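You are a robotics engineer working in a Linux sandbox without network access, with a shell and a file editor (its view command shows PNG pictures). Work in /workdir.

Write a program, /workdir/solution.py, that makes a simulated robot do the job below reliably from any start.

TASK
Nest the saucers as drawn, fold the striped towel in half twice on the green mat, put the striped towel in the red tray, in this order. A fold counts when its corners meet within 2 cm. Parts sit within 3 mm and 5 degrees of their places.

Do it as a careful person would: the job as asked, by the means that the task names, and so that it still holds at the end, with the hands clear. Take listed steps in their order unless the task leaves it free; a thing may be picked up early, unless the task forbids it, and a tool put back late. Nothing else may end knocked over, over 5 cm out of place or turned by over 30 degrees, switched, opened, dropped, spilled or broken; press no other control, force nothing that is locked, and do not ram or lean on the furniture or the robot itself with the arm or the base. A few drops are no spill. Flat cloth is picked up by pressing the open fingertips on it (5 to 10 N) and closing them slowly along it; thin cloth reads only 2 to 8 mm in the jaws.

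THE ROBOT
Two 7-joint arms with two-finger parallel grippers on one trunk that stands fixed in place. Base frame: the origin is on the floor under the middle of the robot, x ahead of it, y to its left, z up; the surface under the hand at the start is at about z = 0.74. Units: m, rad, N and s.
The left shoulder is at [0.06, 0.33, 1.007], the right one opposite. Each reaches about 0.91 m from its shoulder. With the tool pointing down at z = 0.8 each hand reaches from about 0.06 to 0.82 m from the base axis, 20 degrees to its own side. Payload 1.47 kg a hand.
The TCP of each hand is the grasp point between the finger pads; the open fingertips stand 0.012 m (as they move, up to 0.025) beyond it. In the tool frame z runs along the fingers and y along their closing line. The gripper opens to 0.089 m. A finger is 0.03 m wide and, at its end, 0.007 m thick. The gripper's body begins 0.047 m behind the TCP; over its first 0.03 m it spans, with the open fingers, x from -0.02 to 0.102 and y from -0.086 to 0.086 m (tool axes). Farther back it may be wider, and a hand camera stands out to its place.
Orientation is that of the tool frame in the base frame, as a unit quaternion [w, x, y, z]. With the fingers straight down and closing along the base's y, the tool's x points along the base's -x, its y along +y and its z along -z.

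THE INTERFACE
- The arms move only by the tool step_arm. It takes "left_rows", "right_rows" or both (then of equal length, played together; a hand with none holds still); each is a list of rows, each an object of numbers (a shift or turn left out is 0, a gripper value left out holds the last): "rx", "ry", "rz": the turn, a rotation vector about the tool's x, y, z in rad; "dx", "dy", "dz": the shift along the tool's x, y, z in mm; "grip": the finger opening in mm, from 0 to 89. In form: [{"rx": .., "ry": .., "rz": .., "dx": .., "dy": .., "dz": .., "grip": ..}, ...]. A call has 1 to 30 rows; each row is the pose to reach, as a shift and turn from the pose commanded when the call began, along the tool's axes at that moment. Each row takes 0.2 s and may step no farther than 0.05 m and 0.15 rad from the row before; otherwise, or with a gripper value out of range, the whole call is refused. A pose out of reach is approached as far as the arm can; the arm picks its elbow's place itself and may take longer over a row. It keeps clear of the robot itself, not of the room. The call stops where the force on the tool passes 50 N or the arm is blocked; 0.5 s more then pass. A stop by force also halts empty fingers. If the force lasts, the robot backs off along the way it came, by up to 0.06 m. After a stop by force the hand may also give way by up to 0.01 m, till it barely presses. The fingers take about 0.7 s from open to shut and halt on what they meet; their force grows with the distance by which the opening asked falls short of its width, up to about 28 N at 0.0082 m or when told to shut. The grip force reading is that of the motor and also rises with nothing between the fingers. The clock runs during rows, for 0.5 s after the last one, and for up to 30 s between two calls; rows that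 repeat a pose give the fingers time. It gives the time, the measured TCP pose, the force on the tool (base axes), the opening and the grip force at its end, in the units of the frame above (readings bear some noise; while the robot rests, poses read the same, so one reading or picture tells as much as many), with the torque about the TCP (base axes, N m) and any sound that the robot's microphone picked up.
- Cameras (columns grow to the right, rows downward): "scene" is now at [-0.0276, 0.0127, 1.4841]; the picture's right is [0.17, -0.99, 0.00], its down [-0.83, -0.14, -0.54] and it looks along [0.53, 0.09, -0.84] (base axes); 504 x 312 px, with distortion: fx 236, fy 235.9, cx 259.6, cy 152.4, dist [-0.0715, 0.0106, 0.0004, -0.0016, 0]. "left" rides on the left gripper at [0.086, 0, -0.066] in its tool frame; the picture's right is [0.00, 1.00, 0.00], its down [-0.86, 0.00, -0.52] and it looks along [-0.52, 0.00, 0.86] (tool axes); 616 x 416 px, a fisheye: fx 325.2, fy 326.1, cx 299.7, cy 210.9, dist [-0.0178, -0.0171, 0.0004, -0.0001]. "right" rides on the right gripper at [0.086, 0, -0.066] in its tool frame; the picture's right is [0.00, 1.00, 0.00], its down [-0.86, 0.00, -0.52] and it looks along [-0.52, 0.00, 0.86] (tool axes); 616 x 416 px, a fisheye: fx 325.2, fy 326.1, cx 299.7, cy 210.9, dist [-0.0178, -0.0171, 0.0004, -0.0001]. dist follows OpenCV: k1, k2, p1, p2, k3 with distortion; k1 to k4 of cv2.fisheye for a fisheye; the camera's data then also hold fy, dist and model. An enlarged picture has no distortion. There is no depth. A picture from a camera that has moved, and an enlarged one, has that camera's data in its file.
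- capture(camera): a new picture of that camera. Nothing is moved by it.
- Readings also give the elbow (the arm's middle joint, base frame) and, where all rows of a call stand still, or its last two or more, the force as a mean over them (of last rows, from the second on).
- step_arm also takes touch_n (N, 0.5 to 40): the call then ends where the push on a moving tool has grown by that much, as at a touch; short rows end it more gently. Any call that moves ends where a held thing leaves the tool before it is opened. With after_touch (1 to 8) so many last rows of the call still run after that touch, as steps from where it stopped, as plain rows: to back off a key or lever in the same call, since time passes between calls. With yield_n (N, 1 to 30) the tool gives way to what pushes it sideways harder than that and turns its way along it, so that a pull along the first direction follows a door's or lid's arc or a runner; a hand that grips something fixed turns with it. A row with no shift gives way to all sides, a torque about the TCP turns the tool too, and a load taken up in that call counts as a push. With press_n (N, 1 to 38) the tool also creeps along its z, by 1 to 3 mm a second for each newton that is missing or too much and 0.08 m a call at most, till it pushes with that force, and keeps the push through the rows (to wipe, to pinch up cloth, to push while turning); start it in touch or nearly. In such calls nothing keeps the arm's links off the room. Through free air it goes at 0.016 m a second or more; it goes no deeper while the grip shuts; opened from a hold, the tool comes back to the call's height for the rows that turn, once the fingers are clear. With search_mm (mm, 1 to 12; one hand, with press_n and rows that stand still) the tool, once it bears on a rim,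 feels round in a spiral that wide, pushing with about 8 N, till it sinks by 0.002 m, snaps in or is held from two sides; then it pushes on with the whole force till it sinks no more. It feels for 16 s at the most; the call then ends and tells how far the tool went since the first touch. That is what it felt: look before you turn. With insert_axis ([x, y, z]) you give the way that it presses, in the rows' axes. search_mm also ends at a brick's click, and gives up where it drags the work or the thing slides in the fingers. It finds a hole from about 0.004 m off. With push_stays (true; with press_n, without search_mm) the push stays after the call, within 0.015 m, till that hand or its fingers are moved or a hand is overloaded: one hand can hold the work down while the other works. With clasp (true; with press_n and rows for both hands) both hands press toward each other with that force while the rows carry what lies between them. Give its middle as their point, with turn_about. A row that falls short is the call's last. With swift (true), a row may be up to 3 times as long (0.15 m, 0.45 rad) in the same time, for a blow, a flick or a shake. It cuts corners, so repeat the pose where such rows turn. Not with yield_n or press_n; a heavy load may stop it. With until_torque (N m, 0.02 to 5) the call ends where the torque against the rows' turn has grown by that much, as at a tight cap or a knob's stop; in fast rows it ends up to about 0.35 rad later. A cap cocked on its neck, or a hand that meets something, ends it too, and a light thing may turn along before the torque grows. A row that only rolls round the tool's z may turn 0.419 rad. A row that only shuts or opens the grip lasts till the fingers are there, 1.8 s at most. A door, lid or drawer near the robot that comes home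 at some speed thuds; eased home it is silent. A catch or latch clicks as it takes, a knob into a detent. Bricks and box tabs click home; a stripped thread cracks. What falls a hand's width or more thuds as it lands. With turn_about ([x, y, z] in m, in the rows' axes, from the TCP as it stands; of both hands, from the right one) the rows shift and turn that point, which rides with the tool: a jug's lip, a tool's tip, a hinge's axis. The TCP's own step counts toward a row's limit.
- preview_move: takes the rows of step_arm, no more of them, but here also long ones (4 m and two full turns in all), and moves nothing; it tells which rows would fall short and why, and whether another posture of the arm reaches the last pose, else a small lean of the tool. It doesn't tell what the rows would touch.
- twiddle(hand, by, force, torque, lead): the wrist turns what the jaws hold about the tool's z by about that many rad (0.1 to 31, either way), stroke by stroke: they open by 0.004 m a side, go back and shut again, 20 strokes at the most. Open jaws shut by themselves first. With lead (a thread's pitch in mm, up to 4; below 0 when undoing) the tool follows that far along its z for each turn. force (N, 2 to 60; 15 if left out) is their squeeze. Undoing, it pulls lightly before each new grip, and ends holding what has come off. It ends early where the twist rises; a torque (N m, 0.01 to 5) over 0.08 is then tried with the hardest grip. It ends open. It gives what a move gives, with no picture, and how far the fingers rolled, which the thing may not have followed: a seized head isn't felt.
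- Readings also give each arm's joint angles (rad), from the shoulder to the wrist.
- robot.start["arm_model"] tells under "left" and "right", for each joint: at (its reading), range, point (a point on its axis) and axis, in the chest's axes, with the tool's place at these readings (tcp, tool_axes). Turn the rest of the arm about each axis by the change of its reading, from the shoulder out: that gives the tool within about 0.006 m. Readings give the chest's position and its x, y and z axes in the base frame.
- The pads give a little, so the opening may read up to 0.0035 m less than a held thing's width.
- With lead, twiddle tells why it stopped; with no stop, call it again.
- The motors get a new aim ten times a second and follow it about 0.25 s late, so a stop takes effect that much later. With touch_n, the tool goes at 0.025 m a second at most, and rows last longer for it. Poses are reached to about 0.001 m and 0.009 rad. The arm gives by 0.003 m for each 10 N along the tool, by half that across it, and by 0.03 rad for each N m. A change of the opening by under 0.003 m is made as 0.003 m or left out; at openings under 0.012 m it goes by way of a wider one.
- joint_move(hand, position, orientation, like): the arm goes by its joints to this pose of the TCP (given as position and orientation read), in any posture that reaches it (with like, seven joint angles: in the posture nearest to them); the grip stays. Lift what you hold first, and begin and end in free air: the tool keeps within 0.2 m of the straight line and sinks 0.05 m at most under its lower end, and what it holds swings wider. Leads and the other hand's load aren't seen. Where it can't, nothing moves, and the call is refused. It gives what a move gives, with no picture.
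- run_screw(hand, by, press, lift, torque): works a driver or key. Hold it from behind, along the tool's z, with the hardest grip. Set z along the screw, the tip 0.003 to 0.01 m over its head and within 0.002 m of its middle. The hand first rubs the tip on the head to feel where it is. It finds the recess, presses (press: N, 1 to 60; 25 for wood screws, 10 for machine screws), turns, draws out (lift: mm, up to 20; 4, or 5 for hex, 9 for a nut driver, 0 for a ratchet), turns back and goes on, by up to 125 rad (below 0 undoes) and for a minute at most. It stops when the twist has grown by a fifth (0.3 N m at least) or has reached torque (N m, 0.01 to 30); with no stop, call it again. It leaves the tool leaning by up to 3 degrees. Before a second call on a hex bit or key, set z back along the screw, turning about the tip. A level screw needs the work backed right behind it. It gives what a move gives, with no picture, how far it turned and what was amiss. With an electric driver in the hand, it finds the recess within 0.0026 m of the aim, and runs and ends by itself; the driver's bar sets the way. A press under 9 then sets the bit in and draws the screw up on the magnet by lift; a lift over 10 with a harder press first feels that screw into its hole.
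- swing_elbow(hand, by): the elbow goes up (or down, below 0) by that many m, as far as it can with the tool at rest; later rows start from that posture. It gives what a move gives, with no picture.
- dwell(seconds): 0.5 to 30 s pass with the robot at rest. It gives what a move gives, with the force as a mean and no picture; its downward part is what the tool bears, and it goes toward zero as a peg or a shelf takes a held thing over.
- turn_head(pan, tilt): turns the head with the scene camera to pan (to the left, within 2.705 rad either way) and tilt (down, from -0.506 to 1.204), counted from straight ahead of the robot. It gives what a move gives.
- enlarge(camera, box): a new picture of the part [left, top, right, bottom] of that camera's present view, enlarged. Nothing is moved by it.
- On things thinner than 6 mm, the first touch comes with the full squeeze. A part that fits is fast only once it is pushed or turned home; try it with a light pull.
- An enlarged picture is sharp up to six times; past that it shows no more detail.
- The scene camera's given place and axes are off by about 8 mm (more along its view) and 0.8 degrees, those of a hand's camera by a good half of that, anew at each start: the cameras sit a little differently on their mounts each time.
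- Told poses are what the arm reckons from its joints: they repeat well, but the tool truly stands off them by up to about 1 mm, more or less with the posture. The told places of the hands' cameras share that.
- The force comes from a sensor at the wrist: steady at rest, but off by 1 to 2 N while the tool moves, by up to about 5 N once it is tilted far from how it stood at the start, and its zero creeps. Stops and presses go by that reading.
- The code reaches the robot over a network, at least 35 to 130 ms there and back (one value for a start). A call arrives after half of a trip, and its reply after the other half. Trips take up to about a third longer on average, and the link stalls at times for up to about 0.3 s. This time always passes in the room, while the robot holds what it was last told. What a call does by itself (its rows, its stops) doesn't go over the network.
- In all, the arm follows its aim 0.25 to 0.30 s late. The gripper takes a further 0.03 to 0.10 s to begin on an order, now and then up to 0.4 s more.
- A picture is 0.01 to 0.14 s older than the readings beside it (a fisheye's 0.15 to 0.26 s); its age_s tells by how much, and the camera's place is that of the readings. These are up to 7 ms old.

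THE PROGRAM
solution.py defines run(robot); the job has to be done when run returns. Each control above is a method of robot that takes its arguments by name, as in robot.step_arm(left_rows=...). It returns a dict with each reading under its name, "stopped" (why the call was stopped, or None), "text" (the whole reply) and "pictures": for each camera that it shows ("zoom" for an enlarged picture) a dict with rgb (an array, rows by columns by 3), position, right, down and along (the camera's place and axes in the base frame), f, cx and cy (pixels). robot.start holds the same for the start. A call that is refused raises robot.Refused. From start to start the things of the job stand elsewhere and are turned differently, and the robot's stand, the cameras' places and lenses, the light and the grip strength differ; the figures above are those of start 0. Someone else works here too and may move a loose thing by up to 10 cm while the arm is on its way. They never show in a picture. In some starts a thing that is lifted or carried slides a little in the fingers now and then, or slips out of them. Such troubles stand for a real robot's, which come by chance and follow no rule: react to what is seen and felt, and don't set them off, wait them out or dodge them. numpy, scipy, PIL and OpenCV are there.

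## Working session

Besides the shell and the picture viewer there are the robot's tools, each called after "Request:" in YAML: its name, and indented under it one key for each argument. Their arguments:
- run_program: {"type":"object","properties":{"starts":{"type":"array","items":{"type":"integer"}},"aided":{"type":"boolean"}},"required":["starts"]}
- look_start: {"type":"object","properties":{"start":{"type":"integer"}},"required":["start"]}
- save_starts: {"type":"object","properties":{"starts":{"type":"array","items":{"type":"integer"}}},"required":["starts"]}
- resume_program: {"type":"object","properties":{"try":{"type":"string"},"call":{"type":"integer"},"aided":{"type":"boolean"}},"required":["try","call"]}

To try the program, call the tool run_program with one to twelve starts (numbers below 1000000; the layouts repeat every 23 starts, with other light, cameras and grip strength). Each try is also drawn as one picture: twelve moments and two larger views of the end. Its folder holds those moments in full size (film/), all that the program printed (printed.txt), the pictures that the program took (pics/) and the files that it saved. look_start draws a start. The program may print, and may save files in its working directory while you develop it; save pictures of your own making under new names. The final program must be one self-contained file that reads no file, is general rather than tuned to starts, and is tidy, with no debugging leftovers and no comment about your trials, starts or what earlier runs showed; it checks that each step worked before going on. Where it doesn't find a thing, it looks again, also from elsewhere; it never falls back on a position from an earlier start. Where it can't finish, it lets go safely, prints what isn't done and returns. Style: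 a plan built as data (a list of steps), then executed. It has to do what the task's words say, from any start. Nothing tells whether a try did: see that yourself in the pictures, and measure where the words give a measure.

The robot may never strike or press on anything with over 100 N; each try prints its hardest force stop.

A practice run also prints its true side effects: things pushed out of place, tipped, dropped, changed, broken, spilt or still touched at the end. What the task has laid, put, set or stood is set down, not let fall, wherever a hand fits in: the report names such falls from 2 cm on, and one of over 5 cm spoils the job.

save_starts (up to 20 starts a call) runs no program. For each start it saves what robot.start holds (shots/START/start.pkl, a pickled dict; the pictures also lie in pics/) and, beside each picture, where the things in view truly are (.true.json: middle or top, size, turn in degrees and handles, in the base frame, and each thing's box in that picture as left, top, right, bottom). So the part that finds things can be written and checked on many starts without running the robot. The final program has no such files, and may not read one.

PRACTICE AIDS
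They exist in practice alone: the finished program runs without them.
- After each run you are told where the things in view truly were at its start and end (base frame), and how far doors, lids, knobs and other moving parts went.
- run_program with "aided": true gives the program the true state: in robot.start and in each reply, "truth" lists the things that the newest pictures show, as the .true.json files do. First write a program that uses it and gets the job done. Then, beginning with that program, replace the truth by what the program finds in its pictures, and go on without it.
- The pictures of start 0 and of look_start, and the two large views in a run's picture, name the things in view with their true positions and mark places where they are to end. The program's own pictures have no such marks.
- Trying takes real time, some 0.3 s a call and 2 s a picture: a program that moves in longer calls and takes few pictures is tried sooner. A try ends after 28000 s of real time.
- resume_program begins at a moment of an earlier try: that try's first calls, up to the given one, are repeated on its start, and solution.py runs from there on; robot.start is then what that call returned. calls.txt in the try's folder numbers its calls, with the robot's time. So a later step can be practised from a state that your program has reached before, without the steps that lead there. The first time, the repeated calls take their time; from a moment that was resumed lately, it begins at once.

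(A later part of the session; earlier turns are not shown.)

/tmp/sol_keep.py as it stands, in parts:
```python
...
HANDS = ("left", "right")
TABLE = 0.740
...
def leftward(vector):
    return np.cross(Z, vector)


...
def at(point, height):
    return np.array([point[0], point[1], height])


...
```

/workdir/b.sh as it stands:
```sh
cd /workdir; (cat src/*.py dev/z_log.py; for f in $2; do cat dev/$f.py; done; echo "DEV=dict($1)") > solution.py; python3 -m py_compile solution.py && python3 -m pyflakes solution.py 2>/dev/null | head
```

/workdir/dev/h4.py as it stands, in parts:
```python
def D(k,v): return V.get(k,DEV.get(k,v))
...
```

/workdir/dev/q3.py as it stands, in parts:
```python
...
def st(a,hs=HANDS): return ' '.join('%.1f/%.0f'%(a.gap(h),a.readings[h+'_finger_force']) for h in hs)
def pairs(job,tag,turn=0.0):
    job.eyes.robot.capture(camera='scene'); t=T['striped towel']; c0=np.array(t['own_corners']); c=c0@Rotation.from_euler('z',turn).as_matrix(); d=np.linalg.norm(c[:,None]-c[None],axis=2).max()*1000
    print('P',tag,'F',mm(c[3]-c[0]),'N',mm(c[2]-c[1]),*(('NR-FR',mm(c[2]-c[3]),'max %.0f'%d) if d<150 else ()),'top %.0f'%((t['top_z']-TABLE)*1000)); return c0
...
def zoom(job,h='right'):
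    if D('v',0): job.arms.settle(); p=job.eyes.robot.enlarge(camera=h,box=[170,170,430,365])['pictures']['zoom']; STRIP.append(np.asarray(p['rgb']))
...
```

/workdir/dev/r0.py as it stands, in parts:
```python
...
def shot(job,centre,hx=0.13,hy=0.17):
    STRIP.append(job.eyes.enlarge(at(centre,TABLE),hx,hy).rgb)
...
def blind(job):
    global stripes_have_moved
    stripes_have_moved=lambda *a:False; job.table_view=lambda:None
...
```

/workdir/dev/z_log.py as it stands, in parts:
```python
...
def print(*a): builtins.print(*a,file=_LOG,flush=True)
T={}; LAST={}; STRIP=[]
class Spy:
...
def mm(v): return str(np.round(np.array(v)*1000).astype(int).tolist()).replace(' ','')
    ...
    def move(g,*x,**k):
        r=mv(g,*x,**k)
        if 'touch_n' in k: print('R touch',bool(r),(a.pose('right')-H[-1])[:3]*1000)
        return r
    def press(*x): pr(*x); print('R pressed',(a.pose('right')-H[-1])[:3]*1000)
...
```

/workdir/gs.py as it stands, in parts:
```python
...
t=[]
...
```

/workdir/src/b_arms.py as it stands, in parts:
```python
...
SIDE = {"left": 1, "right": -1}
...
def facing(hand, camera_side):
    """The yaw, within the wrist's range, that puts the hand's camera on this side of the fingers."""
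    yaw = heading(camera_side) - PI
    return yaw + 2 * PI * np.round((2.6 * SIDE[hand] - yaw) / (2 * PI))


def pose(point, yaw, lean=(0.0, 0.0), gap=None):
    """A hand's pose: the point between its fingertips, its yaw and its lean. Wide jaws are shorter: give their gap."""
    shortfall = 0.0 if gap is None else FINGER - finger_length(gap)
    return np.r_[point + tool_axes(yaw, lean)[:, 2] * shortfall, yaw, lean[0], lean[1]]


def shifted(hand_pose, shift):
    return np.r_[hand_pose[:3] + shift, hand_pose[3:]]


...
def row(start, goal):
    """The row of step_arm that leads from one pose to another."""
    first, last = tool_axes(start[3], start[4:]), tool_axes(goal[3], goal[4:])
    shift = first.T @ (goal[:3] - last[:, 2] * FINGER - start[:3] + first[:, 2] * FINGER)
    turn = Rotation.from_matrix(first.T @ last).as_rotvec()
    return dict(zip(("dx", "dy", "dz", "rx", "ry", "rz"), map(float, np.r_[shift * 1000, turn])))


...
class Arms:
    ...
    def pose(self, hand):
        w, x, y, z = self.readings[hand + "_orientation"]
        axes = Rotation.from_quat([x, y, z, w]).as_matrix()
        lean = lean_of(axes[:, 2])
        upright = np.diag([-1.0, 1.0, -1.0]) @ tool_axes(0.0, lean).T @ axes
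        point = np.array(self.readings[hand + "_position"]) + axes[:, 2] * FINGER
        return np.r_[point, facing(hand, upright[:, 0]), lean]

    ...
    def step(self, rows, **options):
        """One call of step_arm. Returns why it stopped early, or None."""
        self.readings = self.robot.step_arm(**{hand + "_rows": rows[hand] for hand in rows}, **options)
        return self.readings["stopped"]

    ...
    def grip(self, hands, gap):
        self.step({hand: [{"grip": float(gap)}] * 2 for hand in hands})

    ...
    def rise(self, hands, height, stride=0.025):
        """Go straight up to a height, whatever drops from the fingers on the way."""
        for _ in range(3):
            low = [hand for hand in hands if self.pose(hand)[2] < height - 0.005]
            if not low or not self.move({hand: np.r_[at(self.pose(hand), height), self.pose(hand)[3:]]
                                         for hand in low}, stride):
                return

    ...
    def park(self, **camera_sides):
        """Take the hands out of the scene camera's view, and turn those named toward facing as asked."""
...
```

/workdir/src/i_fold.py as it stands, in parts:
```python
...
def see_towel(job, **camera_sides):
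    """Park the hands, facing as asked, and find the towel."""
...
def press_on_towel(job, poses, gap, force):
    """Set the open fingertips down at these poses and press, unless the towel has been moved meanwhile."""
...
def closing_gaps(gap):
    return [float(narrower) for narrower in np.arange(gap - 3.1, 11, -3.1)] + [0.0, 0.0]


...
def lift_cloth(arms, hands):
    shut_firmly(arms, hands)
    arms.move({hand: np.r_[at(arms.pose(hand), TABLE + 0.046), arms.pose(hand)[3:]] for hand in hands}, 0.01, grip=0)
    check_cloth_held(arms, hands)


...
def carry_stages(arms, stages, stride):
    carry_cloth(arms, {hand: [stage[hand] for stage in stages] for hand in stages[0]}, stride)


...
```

```bash
cd /workdir; cat dev/q3.py; cat dev/z_log.py; cat dev/r0.py
```

```text
def D(k,v): return DEV.get(k,v)
def st(a,hs=HANDS): return ' '.join('%.1f/%.0f'%(a.gap(h),a.readings[h+'_finger_force']) for h in hs)
def pairs(job,tag,turn=0.0):
    job.eyes.robot.capture(camera='scene'); t=T['striped towel']; c0=np.array(t['own_corners']); c=c0@Rotation.from_euler('z',turn).as_matrix(); d=np.linalg.norm(c[:,None]-c[None],axis=2).max()*1000
    print('P',tag,'F',mm(c[3]-c[0]),'N',mm(c[2]-c[1]),*(('NR-FR',mm(c[2]-c[3]),'max %.0f'%d) if d<150 else ()),'top %.0f'%((t['top_z']-TABLE)*1000)); return c0
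def lies_ready(towel, mat):
    return (towel.misfit(TOWEL_DEPTH+0.002, TOWEL_WIDTH) < 0.01 and towel.left[1] > np.cos(0.07) and apart(towel.centre, folding_place(mat)) < 0.025)
def fold_across(job):
    arms = job.arms
    on_left = job.mat.centre[1] > 0.02
    ends = {"left": 1, "right": -1} if on_left else {"left": -1, "right": 1}
    towel = see_towel(job, **{hand: X * end for hand, end in ends.items()})
    ahead = -leftward(towel.left)
    holds = {1: (towel.far_left + towel.far_right) / 2 - ahead * 0.022, -1: (towel.near_left + towel.near_right) / 2 + ahead * 0.022}
    pinch(job, {hand: pose(holds[end] + Z * 0.002, facing(hand, ahead * end)) for hand, end in ends.items()}, 44, 6)
    lift_cloth(arms, HANDS); g=st(arms)
    def line(y, height, lean):
        return {hand: pose(np.array([folding_place(job.mat)[0] + end * apart(*holds.values()) / 2, y, TABLE + height]),
                           facing(hand, X * end), (0.0, -lean)) for hand, end in ends.items()}
    touchdown = -0.03 if on_left else max(-0.17, job.stack.centre[1] + 0.16)
    raised = {hand: np.r_[at(arms.pose(hand), TABLE + 0.15), arms.pose(hand)[3], 0.0, 0.0] for hand in HANDS}
    carry_stages(arms, [raised, line((towel.centre[1] + touchdown) / 2, 0.222, 0.0), line(touchdown, 0.222, 0.0)], 0.015)
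    carry_stages(arms, [line(touchdown + 0.01, 0.205, 0.0), line(touchdown + 0.21, 0.008, 0.3)], 0.012)
    arms.grip(HANDS, 25)
    arms.draw_back(HANDS, 0.07); pairs(job,'fold1 '+g)
    if see_towel(job, left=Y, right=-Y).misfit(TOWEL_DEPTH, TOWEL_WIDTH / 2) > 0.03:
        raise Trouble("the first fold does not lie right")
def folding_place(mat):
    return np.array([np.clip(0.47, mat.centre[0] - 0.045, mat.centre[0] + 0.045), np.clip(0.0, mat.centre[1] - 0.025, mat.centre[1] + 0.025), TABLE])
def zoom(job,h='right'):
    if D('v',0): job.arms.settle(); p=job.eyes.robot.enlarge(camera=h,box=[170,170,430,365])['pictures']['zoom']; STRIP.append(np.asarray(p['rgb']))
def fold_ahead(job):
    a=job.arms; t=see_towel(job,left=Y,right=-Y)
    ahead=t.ahead; left=leftward(ahead); G=D('G',[(45,25),(86,0)]); L=0.15-sum(x-y for x,y in G)/2000; F=D('F',8)
    holds={"left":(t.far_left+t.near_left)/2-left*D('pi',0.025),"right":(t.far_right+t.near_right)/2+left*D('po',0.02)}
    def spot(h,gap=None): return {k:pose(holds[k]+Z*h,facing(k,left*SIDE[k]),gap=gap) for k in HANDS}
    for i,(g,to) in enumerate(G):
        if i==0: press_on_towel(job,spot(0.002),g,F)
        else:
            a.move(spot(0.010)); a.grip(HANDS,g); a.move(spot(0.005,g)); a.press(HANDS,F)
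        a.step({h:[{'grip':x} for x in closing_gaps(g)[::D('sp',1)]+[0.0] if x>=to] for h in HANDS},press_n=F)
        if to and D('v',0): pairs(job,'tent'); zoom(job)
    s=st(a); lift_cloth(a,HANDS); pairs(job,'lifted '+s+' > '+st(a)); zoom(job)
    half=apart(*holds.values())/2; y=max(0.0,job.mat.centre[1]-0.04) if job.mat.centre[1]>-0.02 else job.mat.centre[1]+0.05
    def line(x,h,lean): return {k:pose(np.array([x,y+half*SIDE[k],TABLE+h]),facing(k,Y*SIDE[k]),(-lean,0.0)) for k in HANDS}
    x0=max(job.mat.centre[0]-0.18,0.35); dr=D('drag',0.03); ln=D('lean',0.6)
    carry_stages(a,[spot(0.09),spot(L+0.03),line(x0,L+0.03,0)],0.015)
    if D('v',0): pairs(job,'hang')
    carry_stages(a,[line(x0+0.01,L,0),line(x0+L,D('ze',0.014)+0.01,ln),line(x0+L+dr,D('ze',0.014),ln)],0.012); pairs(job,'laid',PI); zoom(job)
    a.grip(HANDS,20); a.draw_back(HANDS,0.07); pairs(job,'fold2',PI)
    if see_towel(job, left=-Y).misfit(TOWEL_DEPTH / 2, TOWEL_WIDTH / 2) > 0.035:
        raise Trouble("the second fold does not lie right")
def stow(job):
    arms=job.arms; towel=see_towel(job,left=-Y); tray=see_tray(job)
    side=level(towel.far_left-towel.far_right); forward=-leftward(side); d=D('d',0.028)
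    spine=(towel.far_left+towel.far_right)/2
    bite(job,{"left":(spine-forward*d,facing("left",-leftward(forward)))},-forward,d*1000+15,9,D('cant',0.005),0.18); zoom(job,'left')
    lift_cloth(arms,["left"]); g=st(arms,['left']); zoom(job,'left')
    if D('v',0): pairs(job,'lifted',PI)
    head=at(arms.pose("left"),TABLE); H=D('H',0.05); end=tray.point(0,D('ey',0.06))
    way=[head+forward*0.02,tray.point(0,-0.29),tray.point(0,0.03)]
    path=[pose(at(p,TABLE+H),facing("left",-leftward(f)),-f*0.2) for p,f in towing_path(head,head-forward*0.075,way)]
    last=pose(at(end,TABLE+0.025),path[-1][3],path[-1][4:]*2)
    for part in np.array_split(np.array(path+[last]),4 if D('v',0) else 1):
        carry_cloth(arms,{"left":list(part)},0.02)
        if D('v',0): pairs(job,'tow',PI+part[-1][3]-path[0][3]); shot(job,arms.pose('left')[:3]-[0.02,0.04,0],0.17,0.2)
    arms.grip(["left"],22); arms.draw_back(["left"],0.08); arms.park(); pairs(job,'tray '+g,-PI/2)
    if D('v',0): shot(job,tray.centre,0.15,0.15)
PLAN[-3:]=[s._replace(action=f) for s,f in zip(PLAN[-3:],(fold_across,fold_ahead,stow))]
def main(job):
    try:
        for f in (fold_across,fold_ahead,stow)[D('a',0):D('b',3)]: f(job)
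    except Trouble as t: print('P',t)

# ======== development only
import builtins, json, traceback, time as _time
np.set_printoptions(precision=1,suppress=True,linewidth=220)
_LOG=open('log.txt','w'); _TR=open('truth.jsonl','w')
def print(*a): builtins.print(*a,file=_LOG,flush=True)
T={}; LAST={}; STRIP=[]
class Spy:
    def __init__(s,r):
        s.r=r; s.start=r.start; s.Refused=r.Refused; s.n=0; s.see(r.start)
    def see(s,r):
        for t in r.get('truth',[]): T[t['name']]=t
        if 'time' in r: LAST['time']=r['time']
    def __getattr__(s,name):
        f=getattr(s.r,name)
        def g(**k):
            s.n+=1; r=f(**k); s.see(r); LAST['n']=s.n
            if r.get('truth') and name in('capture','enlarge'): builtins.print(json.dumps({'n':s.n,'truth':r['truth']}),file=_TR,flush=True)
            if name in('step_arm','joint_move'):
                std=('time','left_','right_','chest','head pan','left joints allow','right joints allow','stops so far','stopped in')
                for h in HANDS:
                    if h+'_rows' in k or k.get('hand')==h: print(f"  {s.n} t{r['time']:.1f}",h,r[h+'_position'],'F',r[h+'_ft_force'],'op',r[h+'_opening'],r[h+'_finger_force'],'j',[r[h+'_joint angles'][q] for q in (2,6)],(r['stopped'] or '')[:60])
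                for l in r['text'].split('\n'):
                    if not l.startswith(std): print('    #',s.n,l[:200])
            return r
        return g
def tname(n): return {'lid':'saucer lid','stand':'saucer stand'}.get(n,n+' mixing saucer')
def mm(v): return str(np.round(np.array(v)*1000).astype(int).tolist()).replace(' ','')
def wrap(name,after):
    f=globals()[name]
    def g(*a,**k):
        r=f(*a,**k)
        try: after(r,*a,**k)
        except Exception: print('logfail',traceback.format_exc())
        return r
    globals()[name]=g
def _fr(r,view,name,*a,**k):
    t=T.get(tname(name))
    if r is None: print('R',LAST['n'],name,'NONE'); return
    s=f"R {LAST['n']} {name} sup {r.support:.2f} tilt {np.degrees(np.arccos(r.axis[2])):.1f}"
    if t: s+=f"/{t['tilt']} err {(r.centre-r.axis*(shape_of(name).rim-t['size'][2]/2)-t['centre'])*1000}"
    print(s)
wrap('find_round',_fr)
_seat=seat
def seat(job,name,nb):
    a=job.arms; mv=a.move; pr=a.press; H=[]
    global holding; h0=holding
    def holding(*x): H.append(h0(*x)); return H[-1]
    def move(g,*x,**k):
        r=mv(g,*x,**k)
        if 'touch_n' in k: print('R touch',bool(r),(a.pose('right')-H[-1])[:3]*1000)
        return r
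    def press(*x): pr(*x); print('R pressed',(a.pose('right')-H[-1])[:3]*1000)
    a.move=move; a.press=press
    try: return _seat(job,name,nb)
    finally: a.move=mv; a.press=pr; holding=h0
def dev_released(job,name):
    s=fit_round(job.hand_view(),shape_of(name),home_of(job,name)); t=T.get(tname(name)); st=T.get('saucer stand')
    print('R released',name,'sup %.2f'%s.support,'A-home(tool)',(s.centre-home_of(job,name))@job.arms.axes('right')*1000,np.degrees(s.axis[:2]),mm(np.array(t['centre'])-st['centre']) if t else '',mm(st['centre'][:2]) if st else '')
def dev_lifted(job):
    a=job.arms; job.eyes.robot.capture(camera='scene'); t=T.get('striped towel'); s='W lifted '+' '.join('%.1f/%.0f'%(a.gap(h),a.readings[h+'_finger_force']) for h in HANDS)
    if t: m=(a.pose('left')+a.pose('right'))[:3]/2; s+=' '+''.join(mm((np.array(q)-m)[:2]) for q in t['own_corners'])
    print(s)
wrap('see_held',lambda r,job,name,v:print('R',LAST['n'],'held',r[0]*1000,np.degrees(r[1][:2])))
def _tw(r,job,**k):
    t=T.get('striped towel'); o=folding_place(job.mat); s=f"W {LAST['n']} at {mm((r.centre-o)[:2])} rot {np.degrees(heading(r.left))-90:.0f} edges "+mm([apart(r[i],r[(i+1)%4]) for i in range(4)])
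    if t:
        c=np.array(t['own_corners']); d=np.linalg.norm(c[:,None]-c[None],axis=2)*1000
        if d[0,3]>100: s+=' true '+mm([d[i,(i+1)%4]/1000 for i in range(4)])
        elif d[0,1]>100: s+=' F'+mm((c[3]-c[0])[:2])+' N'+mm((c[2]-c[1])[:2])
        else: s+=' FR'+mm(c[3]-c[0])+' NR'+mm(c[2]-c[0])+' NL'+mm(c[1]-c[0])+' max %.0f'%d.max()
    key=np.array(r[:4])
    if 'key' not in LAST or np.abs(key-LAST['key']).max()>0.004: print(s); STRIP.append(job.towel_view.rgb)
    LAST['key']=key
wrap('see_towel',_tw)
def _cal(r,views,mat):
    t=T.get('green mat'); print('C mat',mm(r[0].centre[:2]),(r[0].centre-t['top'])[:2]*1000 if t else '',{k:np.r_[v[:3]*1000,np.degrees(v[3:])] for k,v in r[1].items()})
wrap('calibrate',_cal)
def snap(job,centre=None,h=0.17):
    v=job.eyes.enlarge(job.mat.point(0,0) if centre is None else centre,h,h*1.25); STRIP.append(v.rgb)
_run=run
def _fake(job): job.stack=Sighting(at(job.mat.point(0.13,-0.307),0.834),Z,1)
def dev_plan():
    if DEV.get('only')=='towel': PLAN[1:7]=[Step('fake',_fake,(),1)]
    if DEV.get('only')=='nest': PLAN[7:]=[]
def run(robot):
    spy=Spy(robot)
    dev_plan()
    for i,st in enumerate(PLAN):
        def act(job,*a,_f=st.action,_t=st.title):
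            LAST['job']=job; print('STEP',spy.n,_t,'t=%.0f'%LAST['time']); return _f(job,*a)
        PLAN[i]=st._replace(action=act)
    try: _run(spy)
    except Exception: print('CRASH',[l.strip() for l in traceback.format_exc().splitlines() if "solution.py" in l][-3:],traceback.format_exc().splitlines()[-1])
    job=LAST['job']
    try:
        if DEV.get('only')!='towel':
            snap(job,job.mat.point(0.1,-0.3)); st=T.get('saucer stand')
            if st: print('STACK',mm((np.array(st['centre'])-job.mat.point(0.13,-0.3075))[:2]),[mm(np.array(T[tname(n)]['centre'])-st['centre'])+str(T[tname(n)]['tilt']) for n in NESTING_ORDER])
        snap(job,job.mat.point(0.2,0.375)); t=T.get('striped towel') if DEV.get('only')!='nest' else None
        if t:
            c=np.array(t['own_corners']); R=np.array([[0,-1,0],[1,0,0],[0,0,1]]); print('END max',round(1000*np.linalg.norm(c[:,None]-c[None],axis=2).max()),'FR'+mm(R@(c[3]-c[0])),'NR'+mm(R@(c[2]-c[0])),'NL'+mm(R@(c[1]-c[0])),'outline',''.join(mm(np.array(q)-job.mat.point(0.2,0.375)) for q in t['corners']))
        if DEV.get('leaflet'): job.eyes.aim_head(job.mat.point(0.45,0.2)); STRIP.append(job.eyes.enlarge(at(job.mat.point(0.42,0.14),0.87),0.14,0.22).rgb)
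        ims=[cv2.resize((255*(i/255.)**0.7).astype(np.uint8),(200,150),interpolation=cv2.INTER_AREA) for i in STRIP]
        cv2.imwrite('strip.png',np.vstack(ims)[...,::-1])
    except Exception: print('endfail',traceback.format_exc())
def resumed(robot):
    spy=Spy(robot); job=Job(spy); LAST['job']=job
    job.mat=Rectangle(np.array(DEV['mat']),DEV['ang'],MAT_SIZE); job.eyes.mounts={k:np.array(v) for k,v in DEV['mounts'].items()}
    _fake(job); job.arms.settle(); job.eyes.look('scene'); return job
def corners(job,tag=None):
    job.eyes.robot.capture(camera='scene'); c=np.array(T['striped towel']['own_corners'])
    if tag: print('W',tag,'FR-FL',mm(c[3]-c[0]),'NR-NL',mm(c[2]-c[1]),'FL',mm(c[0]-job.mat.centre),'NL',mm(c[1]-job.mat.centre))
    return c
def run(robot):
    try: main(resumed(robot))
    except Exception: print('CRASH',[l.strip() for l in traceback.format_exc().splitlines() if "solution.py" in l][-3:],traceback.format_exc().splitlines()[-1])
    if STRIP: cv2.imwrite('strip.png',np.vstack([cv2.resize(i.astype(np.uint8),(300,225),interpolation=cv2.INTER_AREA) for i in STRIP])[...,::-1])
def four(job,tag):
    job.eyes.robot.capture(camera='scene'); t=T['striped towel']; c=np.array(t['own_corners'])
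    print('W',tag,'FL',mm((c[0]-job.mat.centre)[:2]),'FR',mm(c[3]-c[0]),'NR',mm(c[2]-c[0]),'NL',mm(c[1]-c[0]),'max %.0f'%(1000*np.linalg.norm(c[:,None]-c[None],axis=2).max()),'top %.0f'%((t['top_z']-TABLE)*1000)); return c
def shot(job,centre,hx=0.13,hy=0.17):
    STRIP.append(job.eyes.enlarge(at(centre,TABLE),hx,hy).rgb)
def st(a,hs=HANDS): return ' '.join('%.1f/%.0f'%(a.gap(h),a.readings[h+'_finger_force']) for h in hs)
def blind(job):
    global stripes_have_moved
    stripes_have_moved=lambda *a:False; job.table_view=lambda:None
def zoom(job,h='right'):
    job.arms.settle(); p=job.eyes.robot.enlarge(camera=h,box=[170,170,430,365])['pictures']['zoom']; STRIP.append(np.asarray(p['rgb']))
def pairs(job,tag,turn=0.0):
    job.eyes.robot.capture(camera='scene'); t=T['striped towel']; c0=np.array(t['own_corners']); c=c0@Rotation.from_euler('z',turn).as_matrix(); d=np.linalg.norm(c[:,None]-c[None],axis=2).max()*1000
    print('W',tag,'F',mm(c[3]-c[0]),'N',mm(c[2]-c[1]),'NR-FR',mm(c[2]-c[3]),'max %.0f'%d if d<100 else '','top %.0f'%((t['top_z']-TABLE)*1000)); return c0
```

```bash
cd /workdir; cat src/a_head.py src/b_arms.py src/j_plan.py
```

```text
"""Nest the saucers, fold the striped towel twice on the green mat, and put it in the red tray.

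Lengths are in metres and angles in radians; finger gaps are in millimetres, as the robot takes them.
"""
from collections import namedtuple

import cv2
import numpy as np
from scipy.optimize import least_squares
from scipy.spatial.transform import Rotation

PI = np.pi
X, Y, Z = np.eye(3)
HANDS = ("left", "right")

TABLE = 0.740
BOARD = TABLE + 0.006
MAT_SIZE = np.array([0.40, 0.48])
TRAY_SIZE = np.array([0.21, 0.27])
TRAY_RIM = TABLE + 0.025
TOWEL_DEPTH, TOWEL_WIDTH = 0.30, 0.42


class Trouble(Exception):
    """A step did not go as it should."""


def level(vector):
    """The horizontal unit vector along a vector."""
    flat = np.array([vector[0], vector[1], 0.0])
    return flat / np.linalg.norm(flat)


def leftward(vector):
    return np.cross(Z, vector)


def heading(vector):
    return np.arctan2(vector[1], vector[0])


def along(angle):
    return np.array([np.cos(angle), np.sin(angle), 0.0])


def at(point, height):
    return np.array([point[0], point[1], height])


def apart(a, b):
    """The horizontal distance between two points."""
    return float(np.hypot(a[0] - b[0], a[1] - b[1]))


def unit(vectors):
    return vectors / np.linalg.norm(vectors, axis=-1, keepdims=True)


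# ---------------------------------------------------------------------------------------------- arms

FINGER = 0.024
WRIST_TO_TIPS = 0.271
COMFORTABLE_REACH = 0.695
SHORTEST_REACH = 0.21
SHOULDERS = {"left": np.array([0.06, 0.33, 1.007]), "right": np.array([0.06, -0.33, 1.007])}
SIDE = {"left": 1, "right": -1}
PARKED_JOINTS = [-0.46, -0.3, 0.0, 2.2, 0.0, 1.2, -0.46]


def finger_length(gap):
    """How far the fingertips stand beyond the TCP at this gap."""
    return float(np.interp(gap, [0, 6, 15, 30, 45, 60, 75, 89],
                           [0.0242, 0.0249, 0.0253, 0.0249, 0.0235, 0.0211, 0.0172, 0.0122]))


def tool_axes(yaw, lean):
    """The axes of a tool that points down, is turned by yaw, and whose fingers lean along the vector lean."""
    tilt = Rotation.from_rotvec([lean[1], -lean[0], 0.0])
    return (tilt * Rotation.from_euler("z", yaw)).as_matrix() @ np.diag([-1.0, 1.0, -1.0])


def lean_of(direction):
    """The lean that points the fingers along this direction."""
    sideways = np.hypot(direction[0], direction[1])
    return direction[:2] / max(sideways, 1e-9) * np.arctan2(sideways, -direction[2])


def facing(hand, camera_side):
    """The yaw, within the wrist's range, that puts the hand's camera on this side of the fingers."""
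    yaw = heading(camera_side) - PI
    return yaw + 2 * PI * np.round((2.6 * SIDE[hand] - yaw) / (2 * PI))


def pose(point, yaw, lean=(0.0, 0.0), gap=None):
    """A hand's pose: the point between its fingertips, its yaw and its lean. Wide jaws are shorter: give their gap."""
    shortfall = 0.0 if gap is None else FINGER - finger_length(gap)
    return np.r_[point + tool_axes(yaw, lean)[:, 2] * shortfall, yaw, lean[0], lean[1]]


def shifted(hand_pose, shift):
    return np.r_[hand_pose[:3] + shift, hand_pose[3:]]


def within_reach(hand, hand_pose):
    """The pose, with the fingers leaning outward or inward as much as the arm needs to get there."""
    lean = hand_pose[4:].copy()
    for _ in range(80):
        wrist = hand_pose[:3] - tool_axes(hand_pose[3], lean)[:, 2] * WRIST_TO_TIPS - SHOULDERS[hand]
        if np.linalg.norm(wrist) > COMFORTABLE_REACH:
            lean += 0.01 * X[:2]
        elif np.hypot(wrist[0], wrist[1]) < SHORTEST_REACH:
            lean -= 0.01 * level(hand_pose[:3] - SHOULDERS[hand])[:2]
        else:
            break
    return np.r_[hand_pose[:4], lean]


def row(start, goal):
    """The row of step_arm that leads from one pose to another."""
    first, last = tool_axes(start[3], start[4:]), tool_axes(goal[3], goal[4:])
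    shift = first.T @ (goal[:3] - last[:, 2] * FINGER - start[:3] + first[:, 2] * FINGER)
    turn = Rotation.from_matrix(first.T @ last).as_rotvec()
    return dict(zip(("dx", "dy", "dz", "rx", "ry", "rz"), map(float, np.r_[shift * 1000, turn])))


def in_rows(starts, goals, stride):
    """The way from one pose for each hand to another, in steps that are short enough for a row."""
    change = goals - starts
    turn = np.abs(change[:, 3]) + 1.2 * np.linalg.norm(change[:, 4:], axis=1)
    count = int(max(np.linalg.norm(change[:, :3], axis=1).max() / stride, turn.max() / 0.13)) + 1
    return list(np.linspace(starts, goals, count + 1)[1:])


class Arms:
    """Both arms, moved by poses in the base frame."""

    def __init__(self, robot):
        self.robot = robot
        self.readings = robot.start

    def pose(self, hand):
        w, x, y, z = self.readings[hand + "_orientation"]
        axes = Rotation.from_quat([x, y, z, w]).as_matrix()
        lean = lean_of(axes[:, 2])
        upright = np.diag([-1.0, 1.0, -1.0]) @ tool_axes(0.0, lean).T @ axes
        point = np.array(self.readings[hand + "_position"]) + axes[:, 2] * FINGER
        return np.r_[point, facing(hand, upright[:, 0]), lean]

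    def axes(self, hand):
        now = self.pose(hand)
        return tool_axes(now[3], now[4:])

    def gap(self, hand):
        return self.readings[hand + "_opening"] * 1000

    def holds(self, hand):
        return self.gap(hand) > 0.8 and self.readings[hand + "_finger_force"] > 3

    def step(self, rows, **options):
        """One call of step_arm. Returns why it stopped early, or None."""
        self.readings = self.robot.step_arm(**{hand + "_rows": rows[hand] for hand in rows}, **options)
        return self.readings["stopped"]

    def follow(self, paths, stride=0.04, grip=None, **options):
        """Lead the hands together through lists of poses, a stride a row. Returns why they stopped early, or None."""
        hands = list(paths)
        keys = np.array([[self.pose(hand)] + list(paths[hand]) for hand in hands]).swapaxes(0, 1)
        track = [keys[0]]
        for a, b in zip(keys[:-1], keys[1:]):
            for goal in in_rows(a, b, stride):
                track += in_rows(track[-1], np.array([within_reach(*pair) for pair in zip(hands, goal)]), stride)
        track = track[1:]
        while track:
            count = min(len(track), 30)
            while np.abs(track[count - 1][:, 3] - track[0][:, 3]).max() > 2.6:
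                count -= 1
            part, track = track[:count], track[count:]
            rows = {hand: [row(self.pose(hand), goal[i]) for goal in part] for i, hand in enumerate(hands)}
            if grip is not None:
                rows = {hand: [dict(entry, grip=float(grip)) for entry in rows[hand]] for hand in hands}
            stopped = self.step(rows, **options)
            if stopped:
                return stopped
            for i, hand in enumerate(hands):
                if np.linalg.norm(self.pose(hand)[:3] - part[-1][i, :3]) > 0.012 and "press_n" not in options:
                    raise Trouble(f"the {hand} hand does not get to {np.round(part[-1][i, :3], 2)}")
        return None

    def move(self, goals, stride=0.04, **options):
        return self.follow({hand: [goal] for hand, goal in goals.items()}, stride, **options)

    def grip(self, hands, gap):
        self.step({hand: [{"grip": float(gap)}] * 2 for hand in hands})

    def settle(self):
        self.readings = self.robot.dwell(seconds=0.5)

    def press(self, hands, force):
        self.step({hand: [{}] * 5 for hand in hands}, press_n=force)

    def rise(self, hands, height, stride=0.025):
        """Go straight up to a height, whatever drops from the fingers on the way."""
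        for _ in range(3):
            low = [hand for hand in hands if self.pose(hand)[2] < height - 0.005]
            if not low or not self.move({hand: np.r_[at(self.pose(hand), height), self.pose(hand)[3:]]
                                         for hand in low}, stride):
                return

    def draw_back(self, hands, distance):
        """Draw the fingers back along their own length."""
        self.move({hand: shifted(self.pose(hand), -self.axes(hand)[:, 2] * distance) for hand in hands}, 0.02)

    def parked(self, hand, camera_side=X):
        yaw = np.clip(facing(hand, camera_side) * SIDE[hand], 1.2, 5.0) * SIDE[hand]
        return pose(np.array([0.40, 0.50 * SIDE[hand], 0.98]), yaw)

    def park(self, **camera_sides):
        """Take the hands out of the scene camera's view, and turn those named toward facing as asked."""
        self.rise(HANDS, TABLE + 0.13)
        goals = {hand: self.parked(hand, camera_sides.get(hand, -along(self.pose(hand)[3]))) for hand in HANDS}
        clear = {hand: shifted(self.pose(hand), Y * SIDE[hand] * 0.14 + Z * 0.04) for hand in HANDS
                 if self.pose(hand)[1] * SIDE[hand] < 0.25}
        if len(clear) == 2:
            self.move(clear)
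        goals = {hand: goal for hand, goal in goals.items() if np.abs(goal - self.pose(hand)).max() > 0.02}
        if goals:
            self.move(goals)
        for hand in HANDS:
            if abs(self.readings[hand + "_joint angles"][2]) > 0.3:
                self.take_posture(hand, self.pose(hand))

    def take_posture(self, hand, goal):
        """Go to a parked pose by the joints, with the elbow up and the wrist not wound round."""
        x, y, z, w = Rotation.from_matrix(tool_axes(goal[3], goal[4:])).as_quat()
        like = PARKED_JOINTS[:6] + [PARKED_JOINTS[6] + abs(goal[3]) - PI]
        self.readings = self.robot.joint_move(hand=hand, position=list(goal[:3] + Z * FINGER),
                                              orientation=[w, x, y, z], like=like)

    def unwind(self):
        for hand in HANDS:
            self.take_posture(hand, self.parked(hand))


# ---------------------------------------------------------------------------------------------- the plan

Step = namedtuple("Step", "title action arguments tries")

PLAN = [
    Step("survey the table", survey, (), 3),
    *[Step(f"nest the {name} part", nest, (name,), 5) for name in NESTING_ORDER],
    Step("spread the towel on the mat", spread, (), 3),
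    Step("fold the towel once", fold_across, (), 1),
    Step("fold the towel again", fold_ahead, (), 1),
    Step("put the towel in the tray", stow, (), 1),
]


def let_go(job):
    """Set down whatever is held, open the hands and take them clear."""
    arms = job.arms
    try:
        for hand in HANDS:
            if arms.holds(hand):
                arms.move({hand: np.r_[at(arms.pose(hand), TABLE), arms.pose(hand)[3:]]}, 0.01, touch_n=4)
                arms.grip([hand], min(arms.gap(hand) + 20, 89))
        arms.park()
    except (Trouble, arms.robot.Refused):
        arms.unwind()


def run(robot):
    job = Job(robot)
    for number, step in enumerate(PLAN):
        for _ in range(step.tries):
            try:
                step.action(job, *step.arguments)
                break
            except (Trouble, robot.Refused) as trouble:
                print(f"{step.title}: {trouble}")
                let_go(job)
        else:
            print("Not done:", "; ".join(later.title for later in PLAN[number:]))
            return
    print("Done.")
```

```bash
cd /workdir; cat > dev/u1.py <<'EOF'
def main(job):
    a=job.arms; t=see_towel(job,left=Y,right=-Y); blind(job); pairs(job,'start')
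    ahead=t.ahead; left=leftward(ahead); G=D('G',[(75,25)]); F=D('F',6)
    holds={"left":(t.far_left+t.near_left)/2-left*D('pi',0.025),"right":(t.far_right+t.near_right)/2+left*D('po',0.02)}
    def spot(h,gap=None): return {k:pose(holds[k]+Z*h,facing(k,left*SIDE[k]),gap=gap) for k in HANDS}
    for i,(g,to) in enumerate(G):
        if i==0: press_on_towel(job,spot(0.002),g,F)
        else:
            a.move(spot(0.010)); a.grip(HANDS,g); a.move(spot(0.005,g)); a.press(HANDS,F)
        a.step({h:[{'grip':x} for x in closing_gaps(g) if x>=to] for h in HANDS},press_n=F)
        pairs(job,'tent '+st(a)); zoom(job)
    a.move(spot(D('up',0.008)),0.003); pairs(job,'up'); zoom(job)
    for g in D('S',[18,12,0]):
        a.grip(HANDS,g); pairs(job,'sq '+st(a)); zoom(job)
    lift_cloth(a,HANDS); pairs(job,'lifted '+st(a)); zoom(job)
    a.move(spot(0.15),0.015); pairs(job,'hang '+st(a)); zoom(job)
EOF
sh b.sh "$(cat dev/m2.txt),v=1" "r0 q3 u1"; cat lg.sh gs.py
```

```text
for d in $(ls -d runs/* | tail -${1:-1}); do echo "== $d"; grep -vE "^  [0-9]" $d/log.txt | grep -E "${2:-.}" | cut -c1-240 | tr -s ' '; done
import sys,glob,cv2,numpy as np
# gs.py N cols : strips of the last N runs, tiled in a grid
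t=[]
for d in sorted(glob.glob('runs/*'))[-int(sys.argv[1]):]:
    i=cv2.imread(d+'/strip.png'); h=i.shape[1]*3//4; t+=[i[k:k+h] for k in range(0,i.shape[0],h)]
c=int(sys.argv[2]); t+=[t[0]*0]*(-len(t)%c)
cv2.imwrite('v_a.png',np.vstack([np.hstack(t[i:i+c]) for i in range(0,len(t),c)]))
```

Request:
resume_program:
  try: "135_start2"
  call: 77
  aided: true

```text
start 2: the program ran to its end; ended at 187 s after 38 calls; force stops 0; side effects: brush towel is still touched; picture: runs/139_start2/film.png
truly, at the start (base frame, m): blue mixing saucer middle [0.295, -0.347, 0.755], turned -71.0 degrees; green mixing saucer middle [0.503, -0.18, 0.755], turned 83.0 degrees; yellow mixing saucer middle [0.405, -0.156, 0.755], turned 110.0 degrees; orange mixing saucer middle [0.593, -0.335, 0.755], turned 157.0 degrees; red mixing saucer middle [0.43, -0.354, 0.755], turned -104.0 degrees; saucer lid middle [0.279, -0.161, 0.759], turned 6.0 degrees; striped towel middle [0.371, 0.467, 0.732], its own corners [[0.49, 0.613, 0.635], [0.198, 0.625, 0.682], [0.258, 0.246, 0.742], [0.553, 0.295, 0.744]], 86% lying open; green mat top [0.475, 0.1, 0.74], turned -90.0 degrees; linen tray top [0.675, 0.475, 0.744], turned -90.0 degrees; saucer board middle [0.475, -0.255, 0.743], turned -90.0 degrees; saucer stand middle [0.605, -0.207, 0.753], turned -90.0 degrees; red tray middle [0.675, 0.475, 0.752], turned -90.0 degrees
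truly, at the end (base frame, m): blue mixing saucer middle [0.295, -0.347, 0.755], turned -71.0 degrees; green mixing saucer middle [0.503, -0.18, 0.755], turned 83.0 degrees; yellow mixing saucer middle [0.405, -0.156, 0.755], turned 110.0 degrees; orange mixing saucer middle [0.593, -0.335, 0.755], turned 157.0 degrees; red mixing saucer middle [0.43, -0.354, 0.755], turned -104.0 degrees; saucer lid middle [0.279, -0.161, 0.759], turned 6.0 degrees; striped towel middle [0.471, 0.095, 0.839], its own corners [[0.479, 0.008, 0.745], [0.474, 0.002, 0.768], [0.466, -0.007, 0.772], [0.489, -0.004, 0.77]], 7% lying open; green mat top [0.475, 0.1, 0.74], turned -90.0 degrees; linen tray top [0.675, 0.475, 0.744], turned -90.0 degrees; saucer stand middle [0.605, -0.207, 0.753], turned -90.0 degrees; saucer board middle [0.475, -0.255, 0.743], turned -90.0 degrees; red tray middle [0.675, 0.475, 0.752], turned -90.0 degrees
```

```bash
cd /workdir; sh lg.sh 1 "^(P|W|END|CRASH|  +#)"; python3 gs.py 1 4
```

```text
== runs/139_start2
W 4 at [1,17] rot 1 edges [304,212,301,209] F[-3,1] N[-5,-4]
P start F [-3,1,5] N [-5,-4,3] top 15
P tent 25.7/1 25.7/1 F [-11,-4,5] N [-3,-4,3] top 30
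P up F [-10,-7,5] N [-2,-6,3] top 31
P sq 14.9/0 16.7/0 F [-10,-7,5] N [-1,-6,3] top 32
P sq 11.2/1 10.9/0 F [-11,-8,5] N [1,-7,2] top 32
P sq 3.7/21 4.3/22 F [-15,-10,5] N [3,-7,2] top 35
P lifted 3.7/22 3.7/22 F [-14,-10,5] N [2,-7,2] top 75
P hang 3.7/22 3.7/22 F [9,-12,25] N [-14,-9,4] NR-FR [-29,-3,2] max 37 top 180
```

View /workdir/v_a.png

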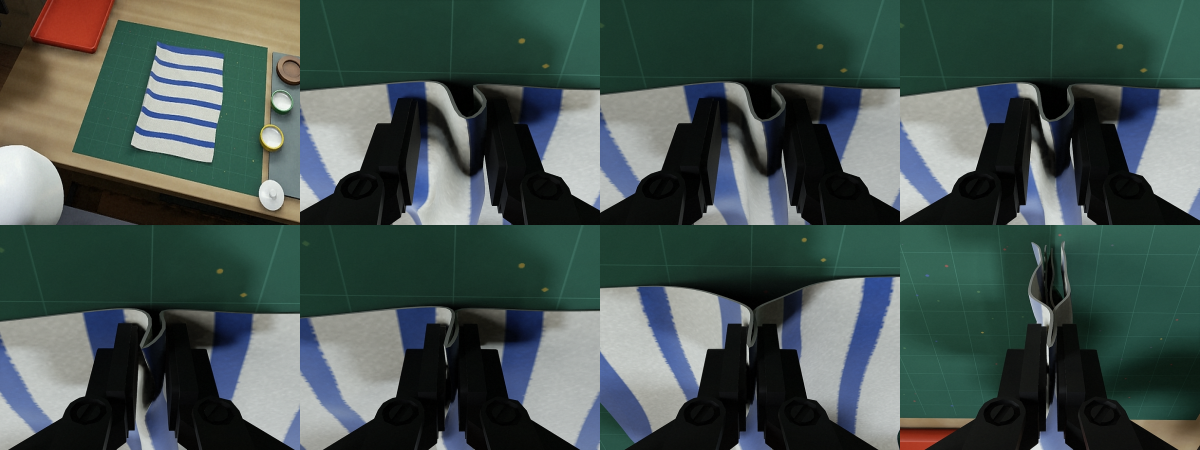

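```bash
cd /workdir; cat > dev/u2.py <<'EOF'
def four(job,tag,ref):
    job.eyes.robot.capture(camera='scene'); t=T['striped towel']; c=np.array(t['own_corners'])
    print('P',tag,'Bf',mm(c[0]-ref),'Tf',mm(c[3]-ref),'Tn',mm(c[2]-ref),'Bn',mm(c[1]-ref),'max %.0f'%(1000*np.linalg.norm(c[:,None]-c[None],axis=2).max()),'top %.0f'%((t['top_z']-TABLE)*1000)); return c
def main(job):
    a=job.arms; t=see_towel(job,left=Y,right=-Y); blind(job); s=D('s',-1)
    go=t.ahead*s; left=leftward(t.ahead); g=D('g',45); e=D('e',0.0075); F=D('F',8); d=e+g/1000
    src={"left":t.near_left,"right":t.near_right} if s>0 else {"left":t.far_left,"right":t.far_right}
    dst={"left":t.far_left,"right":t.far_right} if s>0 else {"left":t.near_left,"right":t.near_right}
    ins={"left":-left*D('pi',0.025),"right":left*D('po',0.02)}; ref=at(dst['right'],TABLE); four(job,'start',ref)
    yaw={k:facing(k,left*SIDE[k]) for k in HANDS}; sh=D('share',1.0)
    def jaws(k,gap,h=0.002): return pose(at(src[k]+ins[k]+go*(e+g/2000+(sh-0.5)*(g-gap)/1000),TABLE+h),yaw[k],gap=g)
    press_on_towel(job,{k:jaws(k,g) for k in HANDS},g,F)
    first={k:a.pose(k) for k in HANDS}
    a.step({k:[dict(row(first[k],shifted(first[k],go*(sh-0.5)*(g-max(x,4))/1000)),grip=x) for x in closing_gaps(g)] for k in HANDS},press_n=F)
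    four(job,'pinched '+st(a),at(src['right'],TABLE)); zoom(job)
    lift_cloth(a,HANDS); four(job,'lifted '+st(a),a.pose('right')[:3]); zoom(job)
    held=e+g/1000
    def arc(f,h,lean): return {k:pose(at((src[k]+dst[k])/2+ins[k]+go*f,TABLE+h),yaw[k],-go*lean) for k in HANDS}
    R=0.15-held; ln=D('lean',0.3); end=R-D('short',0.008)
    carry_stages(a,[arc(-R*0.7,R*0.68,0),arc(-R*0.3,R*0.92,0),arc(R*0.2,R*0.92,ln/2),arc(end*0.7,R*0.6,ln),arc(end,D('ze',0.016),ln)],0.012)
    four(job,'laid '+st(a),ref); zoom(job)
    a.grip(HANDS,D('open',30)); four(job,'opened',ref); zoom(job)
    a.move({k:shifted(a.pose(k),go*D('fw',0.03)+Z*0.045) for k in HANDS},0.01); zoom(job); a.rise(HANDS,TABLE+0.12); four(job,'end',ref); zoom(job)
    a.park(); shot(job,ref-go*0.06+left*0.09,0.11,0.14)
EOF
sh b.sh "$(cat dev/m2.txt),v=1,s=-1,g=45" "r0 q3 u2"
```

```text
(no output)
```

Request:
resume_program:
  try: "135_start2"
  call: 77
  aided: true

```text
start 2: the program ran to its end; ended at 194 s after 40 calls; force stops 0; side effects: none; picture: runs/140_start2/film.png
truly, at the start (base frame, m): blue mixing saucer middle [0.295, -0.347, 0.755], turned -71.0 degrees; green mixing saucer middle [0.503, -0.18, 0.755], turned 83.0 degrees; yellow mixing saucer middle [0.405, -0.156, 0.755], turned 110.0 degrees; orange mixing saucer middle [0.593, -0.335, 0.755], turned 157.0 degrees; red mixing saucer middle [0.43, -0.354, 0.755], turned -104.0 degrees; saucer lid middle [0.279, -0.161, 0.759], turned 6.0 degrees; striped towel middle [0.371, 0.467, 0.732], its own corners [[0.49, 0.613, 0.635], [0.198, 0.625, 0.682], [0.258, 0.246, 0.742], [0.553, 0.295, 0.744]], 86% lying open; green mat top [0.475, 0.1, 0.74], turned -90.0 degrees; linen tray top [0.675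, 0.475, 0.744], turned -90.0 degrees; saucer board middle [0.475, -0.255, 0.743], turned -90.0 degrees; saucer stand middle [0.605, -0.207, 0.753], turned -90.0 degrees; red tray middle [0.675, 0.475, 0.752], turned -90.0 degrees
truly, at the end (base frame, m): blue mixing saucer middle [0.295, -0.347, 0.755], turned -71.0 degrees; green mixing saucer middle [0.503, -0.18, 0.755], turned 83.0 degrees; yellow mixing saucer middle [0.405, -0.156, 0.755], turned 110.0 degrees; orange mixing saucer middle [0.593, -0.335, 0.755], turned 157.0 degrees; red mixing saucer middle [0.43, -0.354, 0.755], turned -104.0 degrees; saucer lid middle [0.279, -0.161, 0.759], turned 6.0 degrees; striped towel middle [0.407, 0.093, 0.746], its own corners [[0.485, 0.068, 0.752], [0.329, -0.009, 0.741], [0.328, -0.014, 0.743], [0.335, -0.011, 0.745]], 27% lying open; green mat top [0.475, 0.1, 0.74], turned -90.0 degrees; linen tray top [0.675, 0.475, 0.744], turned -90.0 degrees; saucer board middle [0.475, -0.255, 0.743], turned -90.0 degrees; red tray middle [0.675, 0.475, 0.752], turned -90.0 degrees; saucer stand middle [0.605, -0.207, 0.753], turned -90.0 degrees
```

```bash
cd /workdir; sh lg.sh 1 "^(P|W|END|CRASH|  +#)"; python3 gs.py 1 4
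```

```text
== runs/140_start2
W 4 at [2,17] rot 1 edges [304,213,301,207] F[-3,1] N[-5,-4]
P start Bf [301,6,1] Tf [298,7,6] Tn [1,3,4] Bn [6,7,1] max 300 top 15
P pinched 10.5/21 4.3/3 Bf [0,13,4] Tf [-33,6,1] Tn [-293,-4,4] Bn [-292,2,1] max 293 top 26
P lifted 4.0/22 2.8/17 Bf [53,9,-39] Tf [10,-14,-14] Tn [-245,-24,-36] Bn [-244,-18,-39] max 300 top 60
P laid 4.0/22 2.5/17 Bf [162,86,11] Tf [76,9,8] Tn [5,2,4] Bn [7,8,1] max 178 top 38
P opened Bf [162,85,13] Tf [76,9,11] Tn [5,3,4] Bn [6,8,1] max 177 top 35
P end Bf [162,85,12] Tf [12,6,5] Tn [5,3,3] Bn [6,8,1] max 177 top 36
```

View /workdir/v_a.png

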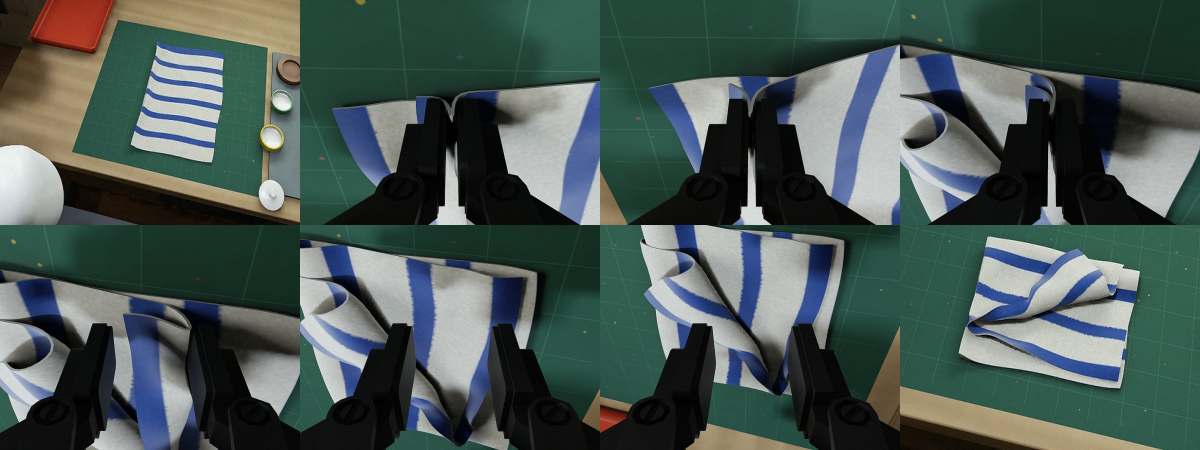

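```bash
cd /workdir; sh b.sh "$(cat dev/m2.txt),v=1,s=-1,g=75,share=1.0" "r0 q3 u2"
```

```text
(no output)
```

Request:
resume_program:
  try: "135_start2"
  call: 77
  aided: true

```text
start 2: the program ran to its end; ended at 195 s after 40 calls; force stops 0; side effects: none; picture: runs/141_start2/film.png
truly, at the start (base frame, m): blue mixing saucer middle [0.295, -0.347, 0.755], turned -71.0 degrees; green mixing saucer middle [0.503, -0.18, 0.755], turned 83.0 degrees; yellow mixing saucer middle [0.405, -0.156, 0.755], turned 110.0 degrees; orange mixing saucer middle [0.593, -0.335, 0.755], turned 157.0 degrees; red mixing saucer middle [0.43, -0.354, 0.755], turned -104.0 degrees; saucer lid middle [0.279, -0.161, 0.759], turned 6.0 degrees; striped towel middle [0.371, 0.467, 0.732], its own corners [[0.49, 0.613, 0.635], [0.198, 0.625, 0.682], [0.258, 0.246, 0.742], [0.553, 0.295, 0.744]], 86% lying open; green mat top [0.475, 0.1, 0.74], turned -90.0 degrees; linen tray top [0.675, 0.475, 0.744], turned -90.0 degrees; saucer board middle [0.475, -0.255, 0.743], turned -90.0 degrees; saucer stand middle [0.605, -0.207, 0.753], turned -90.0 degrees; red tray middle [0.675, 0.475, 0.752], turned -90.0 degrees
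truly, at the end (base frame, m): blue mixing saucer middle [0.295, -0.347, 0.755], turned -71.0 degrees; green mixing saucer middle [0.503, -0.18, 0.755], turned 83.0 degrees; yellow mixing saucer middle [0.405, -0.156, 0.755], turned 110.0 degrees; orange mixing saucer middle [0.593, -0.335, 0.755], turned 157.0 degrees; red mixing saucer middle [0.43, -0.354, 0.755], turned -104.0 degrees; saucer lid middle [0.279, -0.161, 0.759], turned 6.0 degrees; striped towel middle [0.41, 0.092, 0.746], its own corners [[0.442, -0.003, 0.749], [0.33, -0.009, 0.741], [0.329, -0.014, 0.744], [0.431, -0.009, 0.75]], 28% lying open; green mat top [0.475, 0.1, 0.74], turned -90.0 degrees; linen tray top [0.675, 0.475, 0.744], turned -90.0 degrees; saucer board middle [0.475, -0.255, 0.743], turned -90.0 degrees; red tray middle [0.675, 0.475, 0.752], turned -90.0 degrees; saucer stand middle [0.605, -0.207, 0.753], turned -90.0 degrees
```

```bash
cd /workdir; sh b.sh "$(cat dev/m2.txt),v=1,s=-1,g=75,share=0.0" "r0 q3 u2"
```

```text
(no output)
```

Request:
resume_program:
  try: "135_start2"
  call: 77
  aided: true

```text
start 2: the program ran to its end; ended at 194 s after 39 calls; force stops 0; side effects: none; picture: runs/142_start2/film.png
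truly, at the start (base frame, m): blue mixing saucer middle [0.295, -0.347, 0.755], turned -71.0 degrees; green mixing saucer middle [0.503, -0.18, 0.755], turned 83.0 degrees; yellow mixing saucer middle [0.405, -0.156, 0.755], turned 110.0 degrees; orange mixing saucer middle [0.593, -0.335, 0.755], turned 157.0 degrees; red mixing saucer middle [0.43, -0.354, 0.755], turned -104.0 degrees; saucer lid middle [0.279, -0.161, 0.759], turned 6.0 degrees; striped towel middle [0.371, 0.467, 0.732], its own corners [[0.49, 0.613, 0.635], [0.198, 0.625, 0.682], [0.258, 0.246, 0.742], [0.553, 0.295, 0.744]], 86% lying open; green mat top [0.475, 0.1, 0.74], turned -90.0 degrees; linen tray top [0.675, 0.475, 0.744], turned -90.0 degrees; saucer board middle [0.475, -0.255, 0.743], turned -90.0 degrees; saucer stand middle [0.605, -0.207, 0.753], turned -90.0 degrees; red tray middle [0.675, 0.475, 0.752], turned -90.0 degrees
truly, at the end (base frame, m): blue mixing saucer middle [0.295, -0.347, 0.755], turned -71.0 degrees; green mixing saucer middle [0.503, -0.18, 0.755], turned 83.0 degrees; yellow mixing saucer middle [0.405, -0.156, 0.755], turned 110.0 degrees; orange mixing saucer middle [0.593, -0.335, 0.755], turned 157.0 degrees; red mixing saucer middle [0.43, -0.354, 0.755], turned -104.0 degrees; saucer lid middle [0.279, -0.161, 0.759], turned 6.0 degrees; striped towel middle [0.44, 0.09, 0.747], its own corners [[0.45, -0.008, 0.747], [0.397, -0.01, 0.741], [0.4, -0.017, 0.744], [0.434, 0.0, 0.753]], 23% lying open; green mat top [0.475, 0.1, 0.74], turned -90.0 degrees; linen tray top [0.675, 0.475, 0.744], turned -90.0 degrees; saucer board middle [0.475, -0.255, 0.743], turned -90.0 degrees; red tray middle [0.675, 0.475, 0.752], turned -90.0 degrees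; saucer stand middle [0.605, -0.207, 0.753], turned -90.0 degrees
```

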